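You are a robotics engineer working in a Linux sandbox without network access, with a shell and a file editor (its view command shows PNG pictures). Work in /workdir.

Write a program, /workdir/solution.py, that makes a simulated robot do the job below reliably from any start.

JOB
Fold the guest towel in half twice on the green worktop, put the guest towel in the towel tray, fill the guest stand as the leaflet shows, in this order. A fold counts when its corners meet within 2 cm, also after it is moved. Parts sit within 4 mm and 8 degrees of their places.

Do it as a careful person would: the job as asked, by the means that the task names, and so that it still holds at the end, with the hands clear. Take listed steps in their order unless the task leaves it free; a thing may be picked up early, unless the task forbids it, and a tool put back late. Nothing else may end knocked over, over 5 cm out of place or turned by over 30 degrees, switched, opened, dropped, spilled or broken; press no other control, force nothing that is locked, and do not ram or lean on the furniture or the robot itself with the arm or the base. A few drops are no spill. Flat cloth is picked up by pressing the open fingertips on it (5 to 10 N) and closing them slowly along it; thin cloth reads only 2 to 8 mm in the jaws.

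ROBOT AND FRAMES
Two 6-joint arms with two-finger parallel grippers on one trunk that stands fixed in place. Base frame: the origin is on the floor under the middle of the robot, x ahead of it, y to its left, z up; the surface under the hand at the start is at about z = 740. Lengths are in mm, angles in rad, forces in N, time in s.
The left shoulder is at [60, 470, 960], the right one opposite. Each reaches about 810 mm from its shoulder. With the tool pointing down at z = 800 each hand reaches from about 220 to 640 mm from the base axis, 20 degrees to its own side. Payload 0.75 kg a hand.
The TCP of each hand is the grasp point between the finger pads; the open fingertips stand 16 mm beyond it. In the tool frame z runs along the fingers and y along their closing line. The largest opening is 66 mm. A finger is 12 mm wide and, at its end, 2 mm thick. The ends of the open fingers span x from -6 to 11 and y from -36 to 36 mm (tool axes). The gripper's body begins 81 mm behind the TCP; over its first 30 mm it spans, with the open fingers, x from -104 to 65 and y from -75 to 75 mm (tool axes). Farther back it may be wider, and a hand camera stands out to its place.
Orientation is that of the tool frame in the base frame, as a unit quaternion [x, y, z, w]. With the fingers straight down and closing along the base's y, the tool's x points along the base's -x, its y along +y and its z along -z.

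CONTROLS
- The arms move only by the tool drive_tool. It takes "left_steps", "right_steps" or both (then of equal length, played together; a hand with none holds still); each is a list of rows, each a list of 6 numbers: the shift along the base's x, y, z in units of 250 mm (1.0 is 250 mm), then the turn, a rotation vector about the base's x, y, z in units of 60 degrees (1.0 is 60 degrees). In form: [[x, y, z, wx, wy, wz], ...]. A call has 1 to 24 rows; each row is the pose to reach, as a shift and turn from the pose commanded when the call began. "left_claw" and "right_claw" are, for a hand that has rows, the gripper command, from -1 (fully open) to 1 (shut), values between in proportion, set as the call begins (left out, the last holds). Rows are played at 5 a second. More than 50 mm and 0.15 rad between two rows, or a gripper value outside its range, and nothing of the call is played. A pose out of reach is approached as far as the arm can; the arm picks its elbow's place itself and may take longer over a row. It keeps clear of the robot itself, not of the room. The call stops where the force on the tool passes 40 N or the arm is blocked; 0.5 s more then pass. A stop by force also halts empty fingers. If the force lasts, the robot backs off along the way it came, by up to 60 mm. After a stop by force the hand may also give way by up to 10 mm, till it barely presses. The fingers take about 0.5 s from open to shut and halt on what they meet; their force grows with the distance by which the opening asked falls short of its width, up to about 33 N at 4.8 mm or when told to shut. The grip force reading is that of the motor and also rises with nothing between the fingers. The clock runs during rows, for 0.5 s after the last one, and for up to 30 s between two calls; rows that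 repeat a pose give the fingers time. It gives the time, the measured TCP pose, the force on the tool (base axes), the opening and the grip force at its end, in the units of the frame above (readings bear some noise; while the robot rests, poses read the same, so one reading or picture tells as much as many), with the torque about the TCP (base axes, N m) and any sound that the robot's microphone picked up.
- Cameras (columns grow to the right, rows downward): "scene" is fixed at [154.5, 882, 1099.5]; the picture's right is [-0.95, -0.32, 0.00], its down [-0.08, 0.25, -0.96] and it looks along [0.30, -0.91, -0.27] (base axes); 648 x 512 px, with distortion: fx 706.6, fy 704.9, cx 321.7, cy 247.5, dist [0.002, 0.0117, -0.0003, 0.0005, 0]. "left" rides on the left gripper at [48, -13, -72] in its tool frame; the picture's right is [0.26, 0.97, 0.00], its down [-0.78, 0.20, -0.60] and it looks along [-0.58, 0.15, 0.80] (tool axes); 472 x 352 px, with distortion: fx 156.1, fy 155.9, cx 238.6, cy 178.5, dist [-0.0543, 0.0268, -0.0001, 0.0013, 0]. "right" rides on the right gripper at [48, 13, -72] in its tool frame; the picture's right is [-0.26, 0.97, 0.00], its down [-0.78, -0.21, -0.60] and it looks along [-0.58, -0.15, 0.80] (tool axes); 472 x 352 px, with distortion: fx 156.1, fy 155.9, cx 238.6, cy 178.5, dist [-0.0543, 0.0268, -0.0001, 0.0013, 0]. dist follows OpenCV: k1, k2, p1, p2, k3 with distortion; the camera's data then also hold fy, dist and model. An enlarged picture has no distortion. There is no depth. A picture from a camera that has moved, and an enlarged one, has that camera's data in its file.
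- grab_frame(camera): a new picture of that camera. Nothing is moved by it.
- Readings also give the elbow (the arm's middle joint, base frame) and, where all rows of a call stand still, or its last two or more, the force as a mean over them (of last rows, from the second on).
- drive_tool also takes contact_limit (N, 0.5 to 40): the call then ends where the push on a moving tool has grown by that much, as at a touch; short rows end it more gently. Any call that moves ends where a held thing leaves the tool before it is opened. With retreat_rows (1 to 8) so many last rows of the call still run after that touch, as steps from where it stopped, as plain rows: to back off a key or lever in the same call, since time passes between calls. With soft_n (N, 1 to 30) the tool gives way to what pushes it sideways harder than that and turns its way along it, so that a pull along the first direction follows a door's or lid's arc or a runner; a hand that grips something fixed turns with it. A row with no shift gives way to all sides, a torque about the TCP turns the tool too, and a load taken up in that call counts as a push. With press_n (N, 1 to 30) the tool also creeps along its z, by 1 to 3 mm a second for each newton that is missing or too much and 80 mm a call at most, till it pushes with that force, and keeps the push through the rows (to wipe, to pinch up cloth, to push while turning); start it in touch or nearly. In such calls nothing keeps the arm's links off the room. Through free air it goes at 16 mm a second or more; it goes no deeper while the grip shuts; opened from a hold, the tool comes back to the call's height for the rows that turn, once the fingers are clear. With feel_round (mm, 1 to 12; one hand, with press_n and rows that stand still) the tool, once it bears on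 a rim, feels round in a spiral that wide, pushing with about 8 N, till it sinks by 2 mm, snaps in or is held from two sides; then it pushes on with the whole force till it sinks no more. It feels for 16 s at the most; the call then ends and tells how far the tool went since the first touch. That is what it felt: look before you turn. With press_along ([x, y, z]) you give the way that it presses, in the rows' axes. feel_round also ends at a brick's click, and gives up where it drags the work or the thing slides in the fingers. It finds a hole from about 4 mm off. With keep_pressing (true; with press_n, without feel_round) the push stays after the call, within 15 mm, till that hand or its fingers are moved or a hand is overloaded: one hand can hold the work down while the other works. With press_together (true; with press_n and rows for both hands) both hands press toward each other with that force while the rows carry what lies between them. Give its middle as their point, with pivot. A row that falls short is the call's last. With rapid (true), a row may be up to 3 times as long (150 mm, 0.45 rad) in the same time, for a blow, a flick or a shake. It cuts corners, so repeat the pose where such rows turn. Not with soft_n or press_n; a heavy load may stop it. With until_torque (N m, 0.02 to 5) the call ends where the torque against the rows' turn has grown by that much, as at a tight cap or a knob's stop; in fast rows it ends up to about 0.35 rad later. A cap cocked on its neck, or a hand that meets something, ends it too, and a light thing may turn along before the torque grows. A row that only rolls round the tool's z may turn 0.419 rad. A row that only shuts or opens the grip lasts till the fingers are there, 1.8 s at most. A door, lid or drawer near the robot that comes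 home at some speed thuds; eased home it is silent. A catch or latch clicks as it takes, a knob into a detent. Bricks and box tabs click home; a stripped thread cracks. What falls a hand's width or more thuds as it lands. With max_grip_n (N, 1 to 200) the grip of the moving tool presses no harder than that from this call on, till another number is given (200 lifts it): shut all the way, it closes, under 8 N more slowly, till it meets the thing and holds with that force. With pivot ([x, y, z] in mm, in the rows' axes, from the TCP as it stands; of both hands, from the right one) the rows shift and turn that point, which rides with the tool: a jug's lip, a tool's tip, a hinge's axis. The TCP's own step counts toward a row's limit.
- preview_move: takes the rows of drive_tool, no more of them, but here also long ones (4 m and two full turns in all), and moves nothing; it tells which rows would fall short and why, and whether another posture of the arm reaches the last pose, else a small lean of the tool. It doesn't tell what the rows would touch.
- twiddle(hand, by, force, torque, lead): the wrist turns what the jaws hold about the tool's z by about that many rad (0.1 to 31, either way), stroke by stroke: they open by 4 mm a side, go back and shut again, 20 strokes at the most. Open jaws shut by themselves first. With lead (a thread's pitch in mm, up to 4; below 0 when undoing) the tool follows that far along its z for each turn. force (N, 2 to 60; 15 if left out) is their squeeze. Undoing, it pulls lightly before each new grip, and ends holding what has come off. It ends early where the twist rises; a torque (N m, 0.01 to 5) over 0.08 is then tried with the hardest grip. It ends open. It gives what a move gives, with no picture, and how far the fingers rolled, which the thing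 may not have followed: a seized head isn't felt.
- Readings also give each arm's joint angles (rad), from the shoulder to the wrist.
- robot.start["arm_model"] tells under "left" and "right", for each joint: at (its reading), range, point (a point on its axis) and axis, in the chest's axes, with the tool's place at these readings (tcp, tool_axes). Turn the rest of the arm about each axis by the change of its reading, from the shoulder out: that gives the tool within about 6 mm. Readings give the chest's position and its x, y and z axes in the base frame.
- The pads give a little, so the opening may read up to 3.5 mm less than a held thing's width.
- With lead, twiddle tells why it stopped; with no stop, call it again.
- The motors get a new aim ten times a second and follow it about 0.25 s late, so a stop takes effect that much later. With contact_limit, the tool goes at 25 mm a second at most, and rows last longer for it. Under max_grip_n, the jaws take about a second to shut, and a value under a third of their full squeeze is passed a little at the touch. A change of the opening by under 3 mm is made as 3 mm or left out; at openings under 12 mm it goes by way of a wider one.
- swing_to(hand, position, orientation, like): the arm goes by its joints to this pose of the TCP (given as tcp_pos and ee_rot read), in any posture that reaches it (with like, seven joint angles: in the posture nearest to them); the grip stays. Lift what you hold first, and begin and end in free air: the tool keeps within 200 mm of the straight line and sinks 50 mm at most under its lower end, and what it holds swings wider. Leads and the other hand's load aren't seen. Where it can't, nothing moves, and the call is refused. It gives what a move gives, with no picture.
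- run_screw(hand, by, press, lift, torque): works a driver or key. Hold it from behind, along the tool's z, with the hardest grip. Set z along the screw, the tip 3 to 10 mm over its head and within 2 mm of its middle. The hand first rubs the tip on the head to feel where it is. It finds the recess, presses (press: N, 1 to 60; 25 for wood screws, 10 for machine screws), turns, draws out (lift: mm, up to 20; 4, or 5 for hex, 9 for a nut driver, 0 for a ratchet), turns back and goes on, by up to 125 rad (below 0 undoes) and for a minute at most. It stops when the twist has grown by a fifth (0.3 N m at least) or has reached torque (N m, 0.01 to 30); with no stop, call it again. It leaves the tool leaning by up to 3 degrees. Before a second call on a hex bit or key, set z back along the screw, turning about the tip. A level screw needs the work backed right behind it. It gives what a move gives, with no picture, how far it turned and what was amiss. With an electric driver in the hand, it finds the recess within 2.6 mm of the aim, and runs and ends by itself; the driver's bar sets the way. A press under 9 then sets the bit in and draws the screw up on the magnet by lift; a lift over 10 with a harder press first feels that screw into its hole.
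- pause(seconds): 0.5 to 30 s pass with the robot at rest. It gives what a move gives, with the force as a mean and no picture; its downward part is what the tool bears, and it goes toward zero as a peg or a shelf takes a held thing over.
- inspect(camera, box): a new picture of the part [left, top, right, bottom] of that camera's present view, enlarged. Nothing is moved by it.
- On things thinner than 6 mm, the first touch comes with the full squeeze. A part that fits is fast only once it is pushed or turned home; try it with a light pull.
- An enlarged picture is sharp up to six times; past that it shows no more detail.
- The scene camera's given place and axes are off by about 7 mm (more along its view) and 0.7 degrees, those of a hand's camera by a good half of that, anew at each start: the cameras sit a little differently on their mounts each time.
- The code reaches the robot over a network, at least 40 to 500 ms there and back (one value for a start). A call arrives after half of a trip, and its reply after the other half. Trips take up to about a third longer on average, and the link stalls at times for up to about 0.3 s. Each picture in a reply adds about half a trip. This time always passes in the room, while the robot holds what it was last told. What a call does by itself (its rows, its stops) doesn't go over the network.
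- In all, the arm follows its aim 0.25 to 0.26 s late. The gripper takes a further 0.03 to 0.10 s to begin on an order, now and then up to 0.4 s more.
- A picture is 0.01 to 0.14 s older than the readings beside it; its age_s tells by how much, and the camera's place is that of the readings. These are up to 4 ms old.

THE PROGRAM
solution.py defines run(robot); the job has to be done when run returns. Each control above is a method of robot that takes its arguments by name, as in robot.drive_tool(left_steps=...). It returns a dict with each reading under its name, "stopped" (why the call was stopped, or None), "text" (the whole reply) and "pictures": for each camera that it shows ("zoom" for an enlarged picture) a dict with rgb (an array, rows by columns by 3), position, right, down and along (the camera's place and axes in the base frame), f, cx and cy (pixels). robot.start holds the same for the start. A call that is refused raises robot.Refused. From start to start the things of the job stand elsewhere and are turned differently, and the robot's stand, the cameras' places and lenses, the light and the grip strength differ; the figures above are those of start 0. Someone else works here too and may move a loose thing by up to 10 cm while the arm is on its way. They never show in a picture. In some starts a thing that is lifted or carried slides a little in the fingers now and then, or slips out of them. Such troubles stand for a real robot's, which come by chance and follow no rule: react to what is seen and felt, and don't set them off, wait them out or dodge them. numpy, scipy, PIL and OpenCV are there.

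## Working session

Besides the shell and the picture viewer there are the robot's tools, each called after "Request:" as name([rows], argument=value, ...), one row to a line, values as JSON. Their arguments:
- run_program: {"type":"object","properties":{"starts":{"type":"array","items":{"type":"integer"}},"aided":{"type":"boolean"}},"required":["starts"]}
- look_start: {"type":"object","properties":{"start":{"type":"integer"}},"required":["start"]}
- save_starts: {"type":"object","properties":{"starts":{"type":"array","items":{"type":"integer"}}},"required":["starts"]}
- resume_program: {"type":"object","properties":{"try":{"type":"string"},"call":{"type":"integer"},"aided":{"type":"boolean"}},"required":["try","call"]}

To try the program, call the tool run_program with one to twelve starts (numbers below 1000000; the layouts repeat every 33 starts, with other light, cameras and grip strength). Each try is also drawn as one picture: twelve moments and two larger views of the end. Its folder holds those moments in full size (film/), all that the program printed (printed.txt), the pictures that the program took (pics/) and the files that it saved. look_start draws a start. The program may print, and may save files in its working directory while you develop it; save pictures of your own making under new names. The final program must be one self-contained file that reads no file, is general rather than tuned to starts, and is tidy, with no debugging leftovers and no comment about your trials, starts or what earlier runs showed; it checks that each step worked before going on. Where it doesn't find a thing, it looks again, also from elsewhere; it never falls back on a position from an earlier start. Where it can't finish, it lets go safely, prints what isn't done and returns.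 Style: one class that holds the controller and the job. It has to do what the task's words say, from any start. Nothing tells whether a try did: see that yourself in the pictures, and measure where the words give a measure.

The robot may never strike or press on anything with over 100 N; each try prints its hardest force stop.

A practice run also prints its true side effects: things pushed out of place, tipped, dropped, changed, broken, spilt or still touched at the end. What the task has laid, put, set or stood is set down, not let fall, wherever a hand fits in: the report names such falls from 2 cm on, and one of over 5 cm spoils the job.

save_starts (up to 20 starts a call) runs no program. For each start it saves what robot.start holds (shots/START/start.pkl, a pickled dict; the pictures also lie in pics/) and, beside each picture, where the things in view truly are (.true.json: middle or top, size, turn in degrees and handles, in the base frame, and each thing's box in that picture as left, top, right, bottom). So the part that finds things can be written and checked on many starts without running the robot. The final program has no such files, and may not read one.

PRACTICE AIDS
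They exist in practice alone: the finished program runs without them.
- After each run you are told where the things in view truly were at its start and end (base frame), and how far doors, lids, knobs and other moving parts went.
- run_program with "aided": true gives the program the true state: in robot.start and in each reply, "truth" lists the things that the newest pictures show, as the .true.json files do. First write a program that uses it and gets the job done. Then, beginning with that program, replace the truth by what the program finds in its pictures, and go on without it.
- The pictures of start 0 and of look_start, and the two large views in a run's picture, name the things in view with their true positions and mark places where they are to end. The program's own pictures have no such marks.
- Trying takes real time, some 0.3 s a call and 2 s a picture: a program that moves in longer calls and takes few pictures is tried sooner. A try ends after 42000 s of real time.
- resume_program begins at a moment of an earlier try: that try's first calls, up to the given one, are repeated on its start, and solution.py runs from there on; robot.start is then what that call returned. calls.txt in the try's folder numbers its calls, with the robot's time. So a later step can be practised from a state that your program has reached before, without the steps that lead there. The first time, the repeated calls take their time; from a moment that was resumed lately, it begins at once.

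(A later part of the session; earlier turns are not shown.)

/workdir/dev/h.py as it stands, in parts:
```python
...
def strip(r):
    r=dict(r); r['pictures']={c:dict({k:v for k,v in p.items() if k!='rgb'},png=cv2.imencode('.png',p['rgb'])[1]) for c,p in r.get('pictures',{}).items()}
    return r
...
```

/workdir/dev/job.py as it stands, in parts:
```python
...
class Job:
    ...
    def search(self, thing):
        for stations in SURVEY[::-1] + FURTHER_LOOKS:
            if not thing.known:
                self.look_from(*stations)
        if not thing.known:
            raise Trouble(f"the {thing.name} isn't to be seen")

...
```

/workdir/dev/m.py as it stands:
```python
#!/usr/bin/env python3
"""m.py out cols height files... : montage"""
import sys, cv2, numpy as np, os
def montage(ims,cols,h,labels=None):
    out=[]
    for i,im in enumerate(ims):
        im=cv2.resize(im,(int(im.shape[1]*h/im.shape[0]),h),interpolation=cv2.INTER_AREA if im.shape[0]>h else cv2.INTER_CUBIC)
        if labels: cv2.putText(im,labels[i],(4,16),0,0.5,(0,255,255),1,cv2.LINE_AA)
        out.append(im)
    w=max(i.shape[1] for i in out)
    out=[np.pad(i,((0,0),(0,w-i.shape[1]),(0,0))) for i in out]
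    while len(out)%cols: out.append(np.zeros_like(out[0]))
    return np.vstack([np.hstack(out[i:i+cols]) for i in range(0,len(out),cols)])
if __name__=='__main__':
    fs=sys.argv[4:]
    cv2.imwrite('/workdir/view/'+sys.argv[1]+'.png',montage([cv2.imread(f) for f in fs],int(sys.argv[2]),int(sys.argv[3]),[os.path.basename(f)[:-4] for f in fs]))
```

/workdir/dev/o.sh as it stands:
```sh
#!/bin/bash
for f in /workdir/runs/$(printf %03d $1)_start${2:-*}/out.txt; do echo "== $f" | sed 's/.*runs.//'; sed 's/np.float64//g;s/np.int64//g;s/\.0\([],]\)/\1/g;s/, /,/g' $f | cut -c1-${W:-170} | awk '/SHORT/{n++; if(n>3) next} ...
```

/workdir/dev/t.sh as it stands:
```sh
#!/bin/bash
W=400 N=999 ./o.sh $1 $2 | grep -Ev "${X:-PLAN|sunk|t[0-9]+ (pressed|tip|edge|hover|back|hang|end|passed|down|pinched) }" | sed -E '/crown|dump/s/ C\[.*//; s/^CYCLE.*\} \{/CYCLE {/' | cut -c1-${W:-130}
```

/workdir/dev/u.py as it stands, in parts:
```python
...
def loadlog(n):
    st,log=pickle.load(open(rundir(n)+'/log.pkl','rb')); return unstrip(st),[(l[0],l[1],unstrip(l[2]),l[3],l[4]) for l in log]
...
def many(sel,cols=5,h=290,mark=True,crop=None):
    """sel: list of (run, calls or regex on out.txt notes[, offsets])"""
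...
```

Request:
run_program(starts=[9,11,16,20,22,27], aided=true)

```text
start 9: the program ran to its end; ended at 958 s after 688 calls; force stops 0; side effects: none; picture: runs/036_start9/film.png
truly, at the start (base frame, mm): guest towel middle [425.0, -11.0, 763.0], its own corners [[348.0, -53.0, 743.0], [455.0, -65.0, 743.0], [570.0, 9.0, 743.0], [355.0, -37.0, 795.0]], 23% lying open; green worktop top [599.0, 62.0, 740.0], turned -85.0 degrees; cotton pot middle [483.0, 235.0, 761.0], turned -11.0 degrees; guest tumbler middle [287.0, 378.0, 776.0], turned 170.0 degrees; wrapped guest soap middle [588.0, 115.0, 754.0], turned -43.0 degrees; blue miniature middle [361.0, 644.0, 777.0], turned -116.0 degrees; yellow miniature middle [417.0, 362.0, 777.0], turned 41.0 degrees; red miniature middle [298.0, 447.0, 777.0], turned -108.0 degrees; purple miniature middle [384.0, 115.0, 777.0], turned 126.0 degrees; pot lid middle [387.0, 234.0, 747.0], turned 164.0 degrees; tumbler cover middle [290.0, 261.0, 747.0], turned -11.0 degrees; guest stand middle [510.0, 401.0, 751.0], turned -85.0 degrees; leaflet middle [727.0, 257.0, 873.0], turned -84.0 degrees; towel tray middle [599.0, -330.0, 752.0], turned -94.0 degrees
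truly, at the end (base frame, mm): guest towel middle [588.0, -333.0, 758.0], its own corners [[499.0, -379.0, 747.0], [481.0, -371.0, 769.0], [482.0, -387.0, 754.0], [482.0, -376.0, 748.0]], 27% lying open; green worktop top [599.0, 62.0, 740.0], turned -85.0 degrees; towel tray top [599.0, -330.0, 744.0], turned -94.0 degrees; cotton pot middle [364.0, 488.0, 761.0], turned -35.0 degrees; guest tumbler middle [287.0, 378.0, 776.0], turned 170.0 degrees; wrapped guest soap middle [460.0, 569.0, 754.0], turned 95.0 degrees; blue miniature middle [361.0, 644.0, 777.0], turned -116.0 degrees; yellow miniature middle [417.0, 362.0, 777.0], turned 41.0 degrees; red miniature middle [298.0, 447.0, 777.0], turned -108.0 degrees; purple miniature middle [364.0, 410.0, 777.0], turned -174.0 degrees; pot lid middle [387.0, 234.0, 747.0], turned 164.0 degrees; tumbler cover middle [290.0, 261.0, 747.0], turned -11.0 degrees; guest stand middle [510.0, 401.0, 751.0], turned -85.0 degrees; towel tray middle [599.0, -330.0, 752.0], turned -94.0 degrees

start 11: the program ran to its end; ended at 793 s after 553 calls; force stops 0; side effects: none; picture: runs/036_start11/film.png
truly, at the start (base frame, mm): guest towel middle [455.0, -232.0, 763.0], its own corners [[379.0, -270.0, 743.0], [483.0, -289.0, 743.0], [603.0, -215.0, 743.0], [380.0, -254.0, 790.0]], 23% lying open; green worktop top [581.0, -127.0, 740.0], turned -86.0 degrees; towel tray top [491.0, -546.0, 744.0], turned -70.0 degrees; cotton pot middle [451.0, 58.0, 761.0], turned -103.0 degrees; guest tumbler middle [285.0, 246.0, 776.0], turned -112.0 degrees; wrapped guest soap middle [535.0, -4.0, 754.0], turned -176.0 degrees; blue miniature middle [374.0, 165.0, 777.0], turned 96.0 degrees;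 yellow miniature middle [301.0, 129.0, 777.0], turned 121.0 degrees; red miniature middle [329.0, 373.0, 777.0], turned 120.0 degrees; purple miniature middle [585.0, 258.0, 777.0], turned -4.0 degrees; pot lid middle [312.0, -13.0, 747.0], turned 48.0 degrees; tumbler cover middle [436.0, -48.0, 747.0], turned -152.0 degrees; guest stand middle [496.0, 212.0, 751.0], turned -86.0 degrees; towel tray middle [491.0, -546.0, 752.0], turned -70.0 degrees
truly, at the end (base frame, mm): guest towel middle [431.0, -118.0, 746.0], its own corners [[269.0, -54.0, 743.0], [424.0, -284.0, 745.0], [448.0, -290.0, 751.0], [279.0, -75.0, 749.0]], 53% lying open; green worktop top [581.0, -127.0, 740.0], turned -86.0 degrees; towel tray top [491.0, -546.0, 744.0], turned -70.0 degrees; cotton pot middle [248.0, 97.0, 761.0], turned -63.0 degrees; guest tumbler middle [285.0, 246.0, 776.0], turned -112.0 degrees; wrapped guest soap middle [248.0, 332.0, 754.0], turned -86.0 degrees; blue miniature middle [375.0, 253.0, 777.0], turned 71.0 degrees; yellow miniature middle [246.0, 175.0, 777.0], turned 150.0 degrees; red miniature middle [329.0, 373.0, 777.0], turned 120.0 degrees; purple miniature middle [585.0, 258.0, 777.0], turned -4.0 degrees; pot lid middle [471.0, 381.0, 747.0], turned 103.0 degrees; tumbler cover middle [617.0, 349.0, 747.0], turned -112.0 degrees; towel tray middle [491.0, -546.0, 752.0], turned -70.0 degrees; guest stand middle [496.0, 212.0, 751.0], turned -86.0 degrees

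start 16: the program ran to its end; ended at 932 s after 538 calls; force stops 0; side effects: none; picture: runs/036_start16/film.png
truly, at the start (base frame, mm): guest towel middle [438.0, -134.0, 763.0], its own corners [[367.0, -145.0, 743.0], [453.0, -197.0, 743.0], [588.0, -155.0, 743.0], [362.0, -130.0, 798.0]], 24% lying open; green worktop top [596.0, -40.0, 740.0], turned -85.0 degrees; towel tray top [528.0, -316.0, 744.0], turned -61.0 degrees; cotton pot middle [272.0, 243.0, 761.0], turned 170.0 degrees; guest tumbler middle [397.0, 102.0, 776.0], turned -1.0 degrees; wrapped guest soap middle [470.0, 88.0, 754.0], turned 9.0 degrees; blue miniature middle [424.0, 459.0, 777.0], turned -171.0 degrees; yellow miniature middle [419.0, 510.0, 777.0], turned -125.0 degrees; red miniature middle [356.0, 329.0, 777.0], turned 113.0 degrees; purple miniature middle [587.0, 69.0, 777.0], turned -65.0 degrees; pot lid middle [381.0, 173.0, 747.0], turned 91.0 degrees; tumbler cover middle [326.0, -32.0, 747.0], turned 53.0 degrees; guest stand middle [506.0, 299.0, 751.0], turned -85.0 degrees
truly, at the end (base frame, mm): guest towel middle [513.0, -318.0, 756.0], its own corners [[468.0, -417.0, 771.0], [471.0, -421.0, 747.0], [472.0, -425.0, 753.0], [478.0, -432.0, 761.0]], 27% lying open; green worktop top [596.0, -40.0, 740.0], turned -85.0 degrees; towel tray top [528.0, -316.0, 744.0], turned -61.0 degrees; cotton pot middle [272.0, 243.0, 761.0], turned 170.0 degrees; guest tumbler middle [248.0, 330.0, 776.0], turned 8.0 degrees; wrapped guest soap middle [620.0, 443.0, 754.0], turned 95.0 degrees; blue miniature middle [424.0, 459.0, 777.0], turned -171.0 degrees; yellow miniature middle [419.0, 510.0, 777.0], turned -125.0 degrees; red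 miniature middle [356.0, 329.0, 777.0], turned 113.0 degrees; pot lid middle [313.0, 394.0, 747.0], turned -34.0 degrees; guest stand middle [506.0, 299.0, 751.0], turned -85.0 degrees; towel tray middle [528.0, -316.0, 752.0], turned -61.0 degrees

start 20: the program ran to its end; ended at 1129 s after 817 calls; force stops 0; side effects: none; picture: runs/036_start20/film.png
truly, at the start (base frame, mm): guest towel middle [469.0, -204.0, 764.0], its own corners [[388.0, -224.0, 743.0], [489.0, -262.0, 743.0], [616.0, -225.0, 743.0], [389.0, -213.0, 785.0]], 24% lying open; green worktop top [620.0, -96.0, 740.0], turned -88.0 degrees; towel tray top [458.0, -529.0, 744.0], turned -60.0 degrees; cotton pot middle [438.0, 123.0, 761.0], turned 90.0 degrees; guest tumbler middle [415.0, 489.0, 776.0], turned 128.0 degrees; wrapped guest soap middle [497.0, -18.0, 754.0], turned 111.0 degrees; blue miniature middle [581.0, 95.0, 777.0], turned 58.0 degrees; yellow miniature middle [301.0, 198.0, 777.0], turned 155.0 degrees; red miniature middle [587.0, -28.0, 777.0], turned 24.0 degrees; purple miniature middle [507.0, 394.0, 777.0], turned -176.0 degrees; pot lid middle [313.0, -21.0, 747.0], turned -16.0 degrees; tumbler cover middle [395.0, 7.0, 747.0], turned -88.0 degrees; guest stand middle [546.0, 247.0, 751.0], turned -88.0 degrees
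truly, at the end (base frame, mm): guest towel middle [472.0, -67.0, 747.0], its own corners [[349.0, -48.0, 743.0], [514.0, -257.0, 746.0], [467.0, -204.0, 743.0], [410.0, 36.0, 743.0]], 55% lying open; green worktop top [620.0, -96.0, 740.0], turned -88.0 degrees; towel tray top [458.0, -529.0, 744.0], turned -60.0 degrees; cotton pot middle [376.0, 219.0, 761.0], turned 37.0 degrees; guest tumbler middle [415.0, 489.0, 776.0], turned 128.0 degrees; wrapped guest soap middle [279.0, 410.0, 754.0], turned 92.0 degrees; blue miniature middle [425.0, 331.0, 777.0], turned 107.0 degrees; red miniature middle [600.0, -390.0, 777.0], turned 27.0 degrees; purple miniature middle [507.0, 394.0, 777.0], turned -176.0 degrees; pot lid middle [376.0, 394.0, 747.0], turned 33.0 degrees; tumbler cover middle [280.0, 315.0, 747.0], turned -92.0 degrees; towel tray middle [458.0, -529.0, 752.0], turned -60.0 degrees; guest stand middle [546.0, 247.0, 751.0], turned -88.0 degrees

start 22: the program ran to its end; ended at 102 s after 74 calls; force stops 0; side effects: none; picture: runs/036_start22/film.png
truly, at the start (base frame, mm): guest towel middle [554.0, -132.0, 763.0], its own corners [[465.0, -115.0, 743.0], [542.0, -193.0, 743.0], [678.0, -213.0, 743.0], [486.0, -97.0, 793.0]], 23% lying open; green worktop top [624.0, -76.0, 740.0], turned -92.0 degrees; towel tray top [551.0, -359.0, 744.0], turned -106.0 degrees; cotton pot middle [370.0, 375.0, 761.0], turned -173.0 degrees; guest tumbler middle [583.0, 463.0, 776.0], turned -114.0 degrees; wrapped guest soap middle [379.0, -13.0, 754.0], turned 127.0 degrees; blue miniature middle [562.0, 58.0, 777.0], turned 40.0 degrees; yellow miniature middle [436.0, 280.0, 777.0], turned -137.0 degrees; red miniature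 middle [442.0, 355.0, 777.0], turned 14.0 degrees; purple miniature middle [303.0, 103.0, 777.0], turned 53.0 degrees; pot lid middle [411.0, 156.0, 747.0], turned 170.0 degrees; tumbler cover middle [312.0, 211.0, 747.0], turned -9.0 degrees; guest stand middle [574.0, 271.0, 751.0], turned -92.0 degrees; towel tray middle [551.0, -359.0, 752.0], turned -106.0 degrees
truly, at the end (base frame, mm): guest towel middle [554.0, -132.0, 763.0], its own corners [[465.0, -115.0, 743.0], [542.0, -193.0, 743.0], [678.0, -213.0, 743.0], [487.0, -97.0, 793.0]], 23% lying open; green worktop top [624.0, -76.0, 740.0], turned -92.0 degrees; towel tray top [551.0, -359.0, 744.0], turned -106.0 degrees; cotton pot middle [370.0, 375.0, 761.0], turned -173.0 degrees; guest tumbler middle [583.0, 463.0, 776.0], turned -114.0 degrees; wrapped guest soap middle [379.0, -13.0, 754.0], turned 127.0 degrees; blue miniature middle [553.0, -5.0, 755.0], turned -14.0 degrees; yellow miniature middle [436.0, 280.0, 777.0], turned -137.0 degrees; red miniature middle [442.0, 355.0, 777.0], turned 14.0 degrees; purple miniature middle [318.0, 320.0, 777.0], turned 113.0 degrees; pot lid middle [411.0, 156.0, 747.0], turned 170.0 degrees; tumbler cover middle [312.0, 211.0, 747.0], turned -9.0 degrees; guest stand middle [574.0, 271.0, 751.0], turned -92.0 degrees; leaflet middle [752.0, 91.0, 873.0], turned -92.0 degrees; towel tray middle [551.0, -359.0, 752.0], turned -106.0 degrees

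start 27: the program ran to its end; ended at 712 s after 483 calls; force stops 0; side effects: none; picture: runs/036_start27/film.png
truly, at the start (base frame, mm): guest towel middle [418.0, -149.0, 764.0], its own corners [[341.0, -111.0, 743.0], [392.0, -206.0, 743.0], [522.0, -256.0, 743.0], [354.0, -103.0, 791.0]], 23% lying open; green worktop top [578.0, -87.0, 740.0], turned -96.0 degrees; towel tray top [472.0, -442.0, 744.0], turned -108.0 degrees; cotton pot middle [620.0, 466.0, 761.0], turned -72.0 degrees; guest tumbler middle [345.0, 269.0, 776.0], turned -156.0 degrees; wrapped guest soap middle [559.0, 4.0, 754.0], turned -57.0 degrees; blue miniature middle [352.0, 169.0, 777.0], turned -125.0 degrees; yellow miniature middle [459.0, 312.0, 777.0], turned 4.0 degrees; red miniature middle [436.0, 197.0, 777.0], turned -157.0 degrees; purple miniature middle [382.0, 356.0, 777.0], turned -27.0 degrees; pot lid middle [518.0, 115.0, 747.0], turned 161.0 degrees; tumbler cover middle [619.0, 89.0, 747.0], turned 135.0 degrees; guest stand middle [553.0, 262.0, 751.0], turned -96.0 degrees
truly, at the end (base frame, mm): guest towel middle [458.0, -436.0, 756.0], its own corners [[349.0, -479.0, 760.0], [347.0, -471.0, 753.0], [348.0, -467.0, 747.0], [351.0, -467.0, 770.0]], 27% lying open; green worktop top [578.0, -87.0, 740.0], turned -96.0 degrees; towel tray top [472.0, -442.0, 744.0], turned -108.0 degrees; cotton pot middle [620.0, 466.0, 761.0], turned -72.0 degrees; guest tumbler middle [345.0, 269.0, 776.0], turned -156.0 degrees; wrapped guest soap middle [443.0, 414.0, 754.0], turned -95.0 degrees; blue miniature middle [299.0, 204.0, 777.0], turned -149.0 degrees; yellow miniature middle [459.0, 312.0, 777.0], turned 4.0 degrees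; red miniature middle [424.0, 254.0, 777.0], turned -140.0 degrees; purple miniature middle [382.0, 356.0, 777.0], turned -27.0 degrees; pot lid middle [282.0, 125.0, 747.0], turned -81.0 degrees; tumbler cover middle [619.0, 89.0, 747.0], turned 135.0 degrees; towel tray middle [472.0, -442.0, 752.0], turned -108.0 degrees; guest stand middle [553.0, 262.0, 751.0], turned -96.0 degrees
```

```bash
cd /workdir/dev; ./tt.sh 36
```

```text
036_start11
 Trying again: the pot lid has been moved
  422 448x 434 cr@228 [220, 348] dump@248 sh@284 [200,299] e10 sh@320 [153,200] e21 
  187 203 428 cr@415 [216] dump@435 !435 the towel's hem doesn't lie flat 
  337 443 cr@505 [237, 335] dump@527 !548 the lower corners don't lie flat 
036_start16
  389 448x 455x 437 cr@201 [220, 335] dump@223 !223 the towel's hem doesn't lie flat 
  319x 304 398x 402 cr@327 [318, 193] dump@347 !347 the towel's hem doesn't lie flat 
  353 422 cr@419 [196] dump@439 sh@476 [200,295] e7 sh@515 [152,199] e21 st@537 [201,146] e18 
036_start20
  413x 410 423 cr@203 [341] 431 cr@238 [340, 185] dump@258 sh@295 [199,292] e9 sh@334 [151,201] e14 
  184 233x 218x S@422 S@423 S@424 172x 212x 215x !481 the fingers miss the hanging towel 
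  199 262 268 271 268 431 cr@644 [372] 435x 421 cr@694 [350] 351 385 444 cr@768 [232, 341] dump@788 !812 the lower corners don't lie flat 
036_start22STOP@55slipl 
 Trying again: stopped in row 6 (left hand): the held thing left the tool; the commanded pose is now the measured one
 Traceback (most recent call last):
   File "/workdir/dev/h.py",line 52,in harness
     try: fn(x)
          ~~^^^
   File "solution.py",line 1824,in exp
     j.bench=j.choose_bench(); notes(j); j.clear_bench()
                                         ~~~~~~~~~~~~~^^
   File "solution.py",line 1384,in clear_bench
     self.bring(thing,lambda: self.out_of_the_way(self.place_of(thing)[0],thing,0),
     ~~~~~~~~~~^^^^^^^^^^^^^^^^^^^^^^^^^^^^^^^^^^^^^^^^^^^^^^^^^^^^^^^^^^^^^^^^^^^^^^^
   File "solution.py",line 1315,in bring
     self.search(thing)
     ~~~~~~~~~~~^^^^^^^
   File "solution.py",line 905,in search
     raise Trouble(f"the {thing.name} isn't to be seen")
 RuntimeError: the blue miniature isn't to be seen
036_start27
  417 cr@136 [238, 470] dump@156 !178 the lower corners don't lie flat 
  288 422 cr@250 [] cr@253 [] cr@256 [] !256 no second corner is to be had 
  370 439 cr@328 [351] 462 cr@363 [365, 221] dump@383 sh@421 [201,288] e12 sh@458 [148,198] e15 st@482 [207,145] e11 
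036_start9
  390 432x 418x 425 cr@158 [192, 348] dump@178 !178 the towel's hem doesn't lie flat 
  342 S@225 438 cr@249 [342] 402 cr@284 [332] 361 348 426 cr@360 [188] dump@382 sh@418 [203,301] e6 sh@455 [155,198] e23 
  181 193x 155 411 cr@568 [212, 345] dump@589 sh@624 [200,307] e8 sh@662 [152,204] e19 st@687 [210,150] e19 
```

```bash
cd /workdir/runs; for d in 02[2-9]_* 03*_*; do n=$(grep -c PLAN $d/out.txt); s=$(grep -B1 -E 'STOP.*left the tool|slipped out' $d/out.txt | grep -E '^PLAN' | cut -c1-40 | tr '\n' ';'); [ -n "$s" ] && echo "$d $n $s"; done; cat 02[2-9]_*/out.txt 03*/out.txt | grep -c PLAN; ls -d 02[2-9]_* 03*_* | wc -l; cd ../dev; ./o.sh 36 22 | head; grep -n -A3 '^ *55\b' ../runs/036_start22/calls.txt | cut -c1-200; python3 -c "
from u import *
st,log=loadlog('36_22')
for i in range(50,58): print(i+1,log[i][0],{k:(len(v) if isinstance(v,list) else v) for k,v in log[i][1].items()},log[i][4]['left_tcp_pos'],log[i][4]['left_gripper_width'],log[i][4]['left_gripper_force'])
many([('36_11',[435,527,548]),('36_16',[223,347]),('36_20',[481,788,812]),('36_27',[156,178,250]),('36_9',[178]),('36_11',[427]),('36_16',[215,339]),('36_9',[170])],6,250)"
```

```text
032_start22 7 PLAN 112.7 soap left 9.8 0.33 None;
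036_start22 2 PLAN 57.8 blue miniature left 13.6 0.44 ;
253
57
036_start22/out.txt
PLAN 26.2 purple miniature left 13.5 0.33 None
   sunk 0.2
PLAN 57.8 blue miniature left 13.6 0.44 None
  STOP 55 row 6 (left hand): the held thing left the tool; the commanded p
Trying again: stopped in row 6 (left hand): the held thing left the tool; the commanded pose is now the measured one
Traceback (most recent call last):
  File "/workdir/dev/h.py",line 52,in harness
    try: fn(x)
         ~~^^^
55:55 74.9 s drive_tool
56-56 76.4 s drive_tool
57-57 79.0 s drive_tool
58-58 79.2 s grab_frame
51 drive_tool {'left_steps': 3} [560.0, 48.1, 785.6] 46.7 0.0
52 drive_tool {'left_steps': 2} [560.0, 48.1, 785.6] 46.7 0.0
53 drive_tool {'left_steps': 2} [558.5, 48.3, 784.5] 46.7 0.0
54 drive_tool {'left_steps': 5, 'left_claw': 1.0} [558.3, 48.0, 784.5] 24.7 18.9
55 drive_tool {'left_steps': 18} [560.0, 51.7, 884.8] 0.9 0.0
56 drive_tool {'left_steps': 3, 'left_claw': 0.6090909090909091} [560.1, 50.7, 885.2] 12.9 0.1
57 drive_tool {'left_steps': 10, 'left_claw': -1.0, 'right_steps': 10, 'right_claw': -1.0} [332.2, 220.3, 970.5] 65.5 0.1
58 grab_frame {'camera': 'left'} [332.2, 220.3, 970.5] 65.5 0.1
```

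View /workdir/view/a.png

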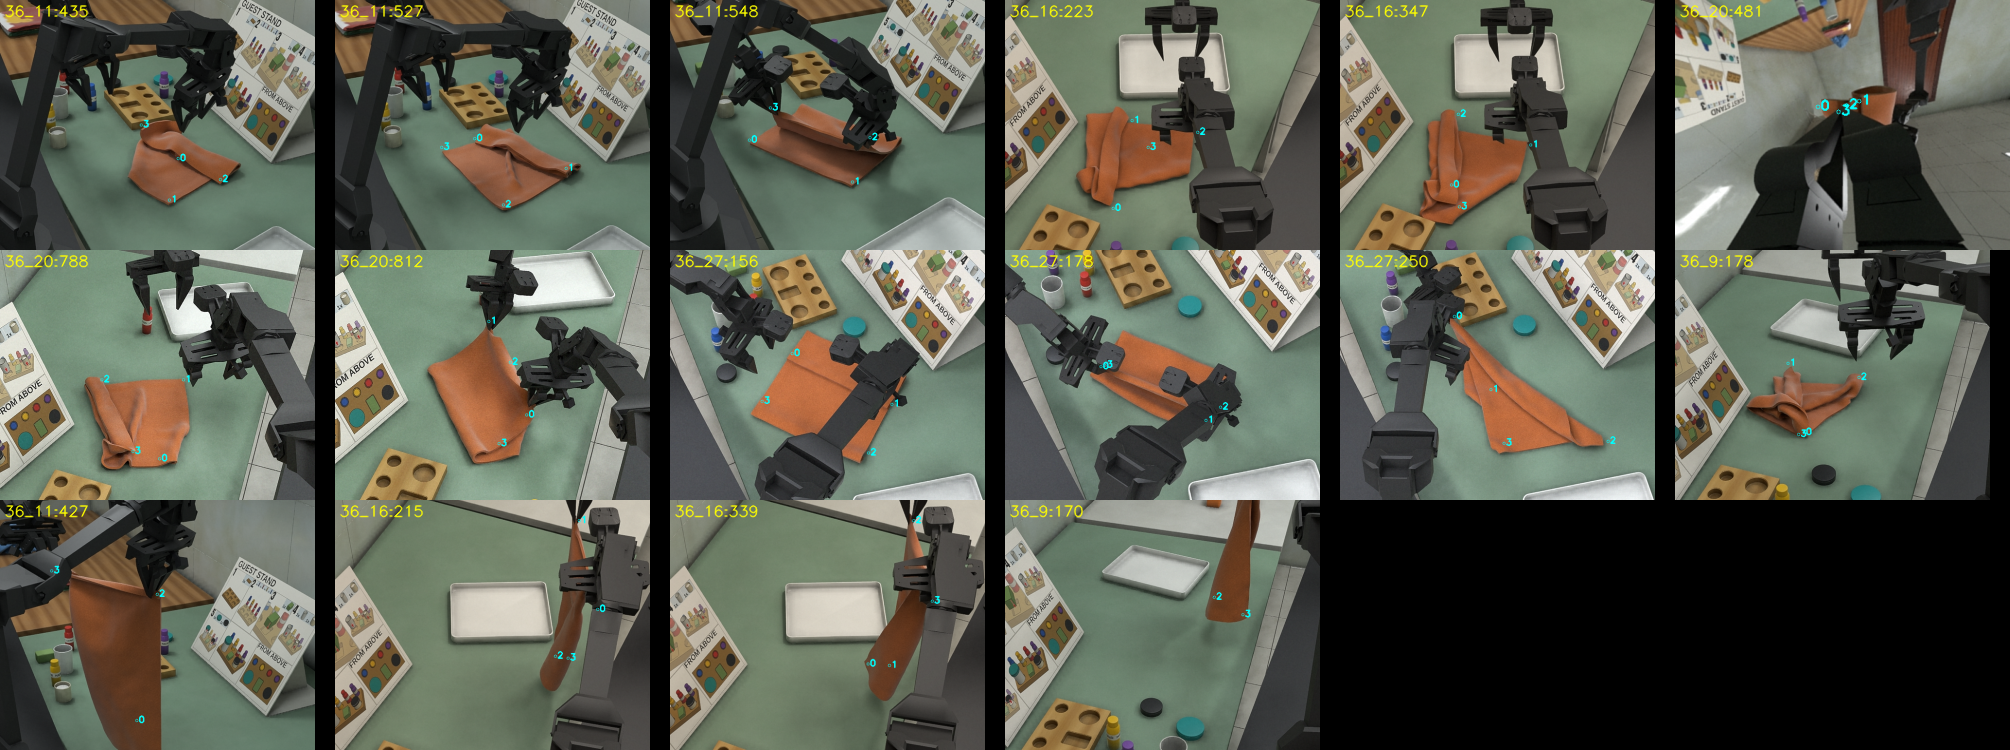

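```bash
cd /workdir/dev; cat > fs.py <<'EOF'
import sys,re,glob,numpy as np
A=[];B=[]
for r in sys.argv[1:]:
  for f in sorted(glob.glob('/workdir/runs/%03d_*/out.txt'%int(r))):
    out=''
    for l in open(f):
        if l.startswith('CYCLE'): V=re.sub(r"[ ']",'',l[7:l.index('}')])
        m=re.search(r'(\d+) t\d+ (sheet|stowed).*way=(\S+) siz=(\S+) fil=([\d.]+).* C(\[.*)',l)
        if not m: 
            if 'CYCLE' in l: bw=float(re.search(r'way=(\S+)',l)[1])
            continue
        C=np.array(eval(m[6]),float); w=float(m[3])-bw
        if m[2]=='stowed': w-=np.pi/2
        C=C@np.array([[np.cos(w),-np.sin(w),0],[np.sin(w),np.cos(w),0],[0,0,1]])
        if np.ptp(C[:,1])>150:
            o=[]
            for P in (C[np.argsort(-C[:,1])[:2]],C[np.argsort(C[:,1])[:2]]):
                P=P[np.argsort(P[:,2])]; o.append(P[1]-P[0])
            out+='\n%s:%s %s L%s R%s'%(f.split('/')[-2][1:].replace('start',''),m[1],m[4],*[str(x.round().astype(int).tolist()).replace(' ','') for x in o]); A.append(o)
        else:
            C=C[np.argsort(C[:,2])]; C-=C[0]; out+=' | %s:%s %s %s'%(m[2][:2],m[1],m[4],str(C[1:,:2].round().astype(int).tolist()).replace(' ','')+' z%d'%C[3,2]); B.append(C[1:]) if m[2]=='sheet' else 0
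    if out: print(out.strip())
np.set_printoptions(precision=1,suppress=True)
print('fold1',np.mean(A,0).round(1).tolist(),np.std(A,0).round(1).tolist()); print('fold2',np.mean(B,0).round(1).tolist(),np.std(B,0).round(1).tolist())
EOF
python3 fs.py 34 35 36; for a in "11 527 548" "27 156 178" "20 788 812"; do set -- $a; W=200 N=999 ./o.sh 36 $1 | sed -n "/^$2 t/,/TROUBLE $3/p" | grep -E 'dump|hover|back' | cut -c1-120; done;  W=200 N=999 ./o.sh 36 | grep ' back ' | cut -c1-115 | head -24
```

```text
34_22:201 [202,298] L[0,-12,6] R[6,-6,10] | sh:240 [146,201] [[1,-2],[5,4],[-8,3]] z25
35_22:221 [204,301] L[-3,-11,5] R[-1,-7,6] | sh:259 [156,201] [[9,-7],[22,1],[2,-1]] z26
35_22:478 [200,304] L[3,-5,5] R[7,-2,7] | sh:516 [151,201] [[1,-5],[8,5],[-7,2]] z23
35_9:375 [203,297] L[-18,3,18] R[4,-7,7] | sh:413 [148,199] [[3,-3],[2,1],[-10,5]] z25 | st:438 [204,144] [[7,0],[11,4],[-3,1]] z24
36_11:284 [200,299] L[-1,-10,7] R[2,-8,6] | sh:320 [153,200] [[6,-12],[13,0],[-6,6]] z28
36_16:476 [200,295] L[3,-7,6] R[0,-5,6] | sh:515 [152,199] [[3,-11],[10,-4],[-11,-6]] z27 | st:537 [201,146] [[4,-1],[13,0],[-5,0]] z24
36_20:295 [199,292] L[3,-9,7] R[3,-4,8] | sh:334 [151,201] [[6,-1],[13,7],[-1,7]] z25
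36_27:421 [201,288] L[0,-12,6] R[4,-5,4] | sh:458 [148,198] [[4,-3],[5,2],[-10,0]] z25 | st:482 [207,145] [[4,0],[11,4],[0,3]] z23
36_9:418 [203,301] L[2,-6,6] R[5,-4,6] | sh:455 [155,198] [[-1,-11],[8,-3],[-15,-6]] z23
36_9:624 [200,307] L[2,-8,10] R[4,0,9] | sh:662 [152,204] [[-5,-13],[4,-5],[-14,-9]] z29 | st:687 [210,150] [[0,-18],[11,-15],[-4,-19]] z22
fold1 [[-0.9, -7.7, 7.6], [3.4, -4.8, 6.9]] [[6.0, 4.2, 3.7], [2.4, 2.3, 1.6]]
fold2 [[2.7, -6.8, 5.4], [9.0, 0.9, 13.6], [-8.1, 0.0, 25.6]] [[3.8, 4.4, 1.4], [5.6, 3.9, 1.8], [5.1, 5.2, 1.9]]
527 t750 dump [[[351,8],1.8],[[406,-263],3.6],[[653,-204],5],[[553,42],7],[[499,62],11],[[404,-263],3.6],[[351,11],3.7],
531 t755 hover [[17,161],[-93,-92]] C[[93,118,9],[77,-147,28],[-92,-95,9],[15,159,8]]
548 t782 back [None,[-87,-125]] C[[-84,151,3],[-87,-126,5],[-36,-135,88],[-30,132,66]]
156 t233 dump [[[282,-9],1.9],[[517,137],2.5],[[448,-260],8],[[656,-99],3.6],[[432,-242],4.7],[[275,4],5.1]] C[[84,139,9
160 t237 hover [[-89,142],[-95,-131]] C[[84,139,9],[58,-136,9],[-74,-136,3],[-61,142,3]]
178 t263 back [None,[-55,-121]] C[[-15,149,3],[-36,-121,3],[-24,-147,64],[-30,126,49]]
788 t1084 dump [[[453,-238],3],[[390,28],4.6],[[453,-238],2.3],[[680,-100],4.4],[[382,48],7.4]] C[[36,128,3],[-107,-91,6
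792 t1089 hover [[15,158],[-108,-87]] C[[36,128,3],[-107,-91,6],[91,-137,15],[101,129,51]]
812 t1118 back [None,None] C[[-26,119,43],[-34,-143,79],[-69,-76,3],[40,146,3]]
270 t391 back [[-81,151],[-87,-130]] C[[-81,149,3],[-88,-126,3],[-32,-145,69],[-30,128,65]]
274 t393 back [[-81,151],[-89,-131]] C[[-81,149,3],[-88,-126,3],[-51,-134,35],[-48,138,39]]
306 t433 back [[100,101],[99,-99]] C[[-19,-92,63],[87,-88,3],[92,-100,6],[-13,-89,89]]
310 t436 back [[96,101],[96,-98]] C[[42,-93,39],[87,-88,3],[92,-100,6],[51,-90,65]]
548 t782 back [None,[-87,-125]] C[[-84,151,3],[-87,-126,5],[-36,-135,88],[-30,132,66]]
462 t807 back [[-84,150],[-75,-129]] C[[-85,148,3],[-73,-131,5],[-30,-145,64],[-27,132,69]]
466 t811 back [[-86,148],[-73,-129]] C[[-85,148,3],[-73,-131,5],[-38,-135,33],[-48,141,38]]
501 t864 back [[100,82],[84,-112]] C[[-21,-99,63],[75,-105,3],[77,-116,7],[-14,-87,91]]
505 t869 back [[95,81],[81,-113]] C[[28,-109,39],[75,-105,3],[77,-116,7],[36,-97,68]]
281 t407 back [[-89,148],[-92,-132]] C[[-93,-131,4],[-90,148,3],[-31,132,63],[-33,-142,65]]
285 t409 back [[-89,148],[-93,-133]] C[[-93,-131,4],[-90,148,3],[-55,137,36],[-57,-135,35]]
320 t451 back [[85,97],[78,-101]] C[[69,-99,3],[-19,-92,67],[-11,-89,90],[75,-100,12]]
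324 t454 back [[83,96],[78,-103]] C[[69,-99,3],[22,-93,45],[25,-91,69],[75,-100,12]]
812 t1118 back [None,None] C[[-26,119,43],[-34,-143,79],[-69,-76,3],[40,146,3]]
178 t263 back [None,[-55,-121]] C[[-15,149,3],[-36,-121,3],[-24,-147,64],[-30,126,49]]
407 t612 back [[-80,153],[-91,-124]] C[[-29,127,67],[-30,-142,68],[-89,-124,3],[-79,155,3]]
411 t615 back [[-80,155],[-91,-124]] C[[-48,138,40],[-54,-131,34],[-89,-124,3],[-79,155,3]]
444 t655 back [[95,91],[92,-105]] C[[-10,-89,90],[85,-108,9],[81,-104,3],[-19,-95,65]]
448 t658 back [[92,90],[89,-105]] C[[44,-95,68],[85,-108,9],[82,-105,3],[35,-100,43]]
404 t581 back [[-76,150],[-82,-126]] C[[-34,-150,72],[-31,130,69],[-78,149,3],[-84,-129,4]]
408 t583 back [[-76,152],[-81,-125]] C[[-54,-140,36],[-44,141,37],[-78,149,3],[-84,-129,4]]
441 t628 back [[89,98],[88,-100]] C[[76,-103,6],[-17,-93,90],[-20,-93,84],[79,-92,4]]
445 t630 back [[89,99],[87,-98]] C[[76,-103,6],[28,-96,66],[26,-96,58],[79,-92,4]]
610 t857 back [[-97,145],[-102,-133]] C[[-104,-135,3],[-98,144,3],[-36,118,88],[-40,-146,72]]
```

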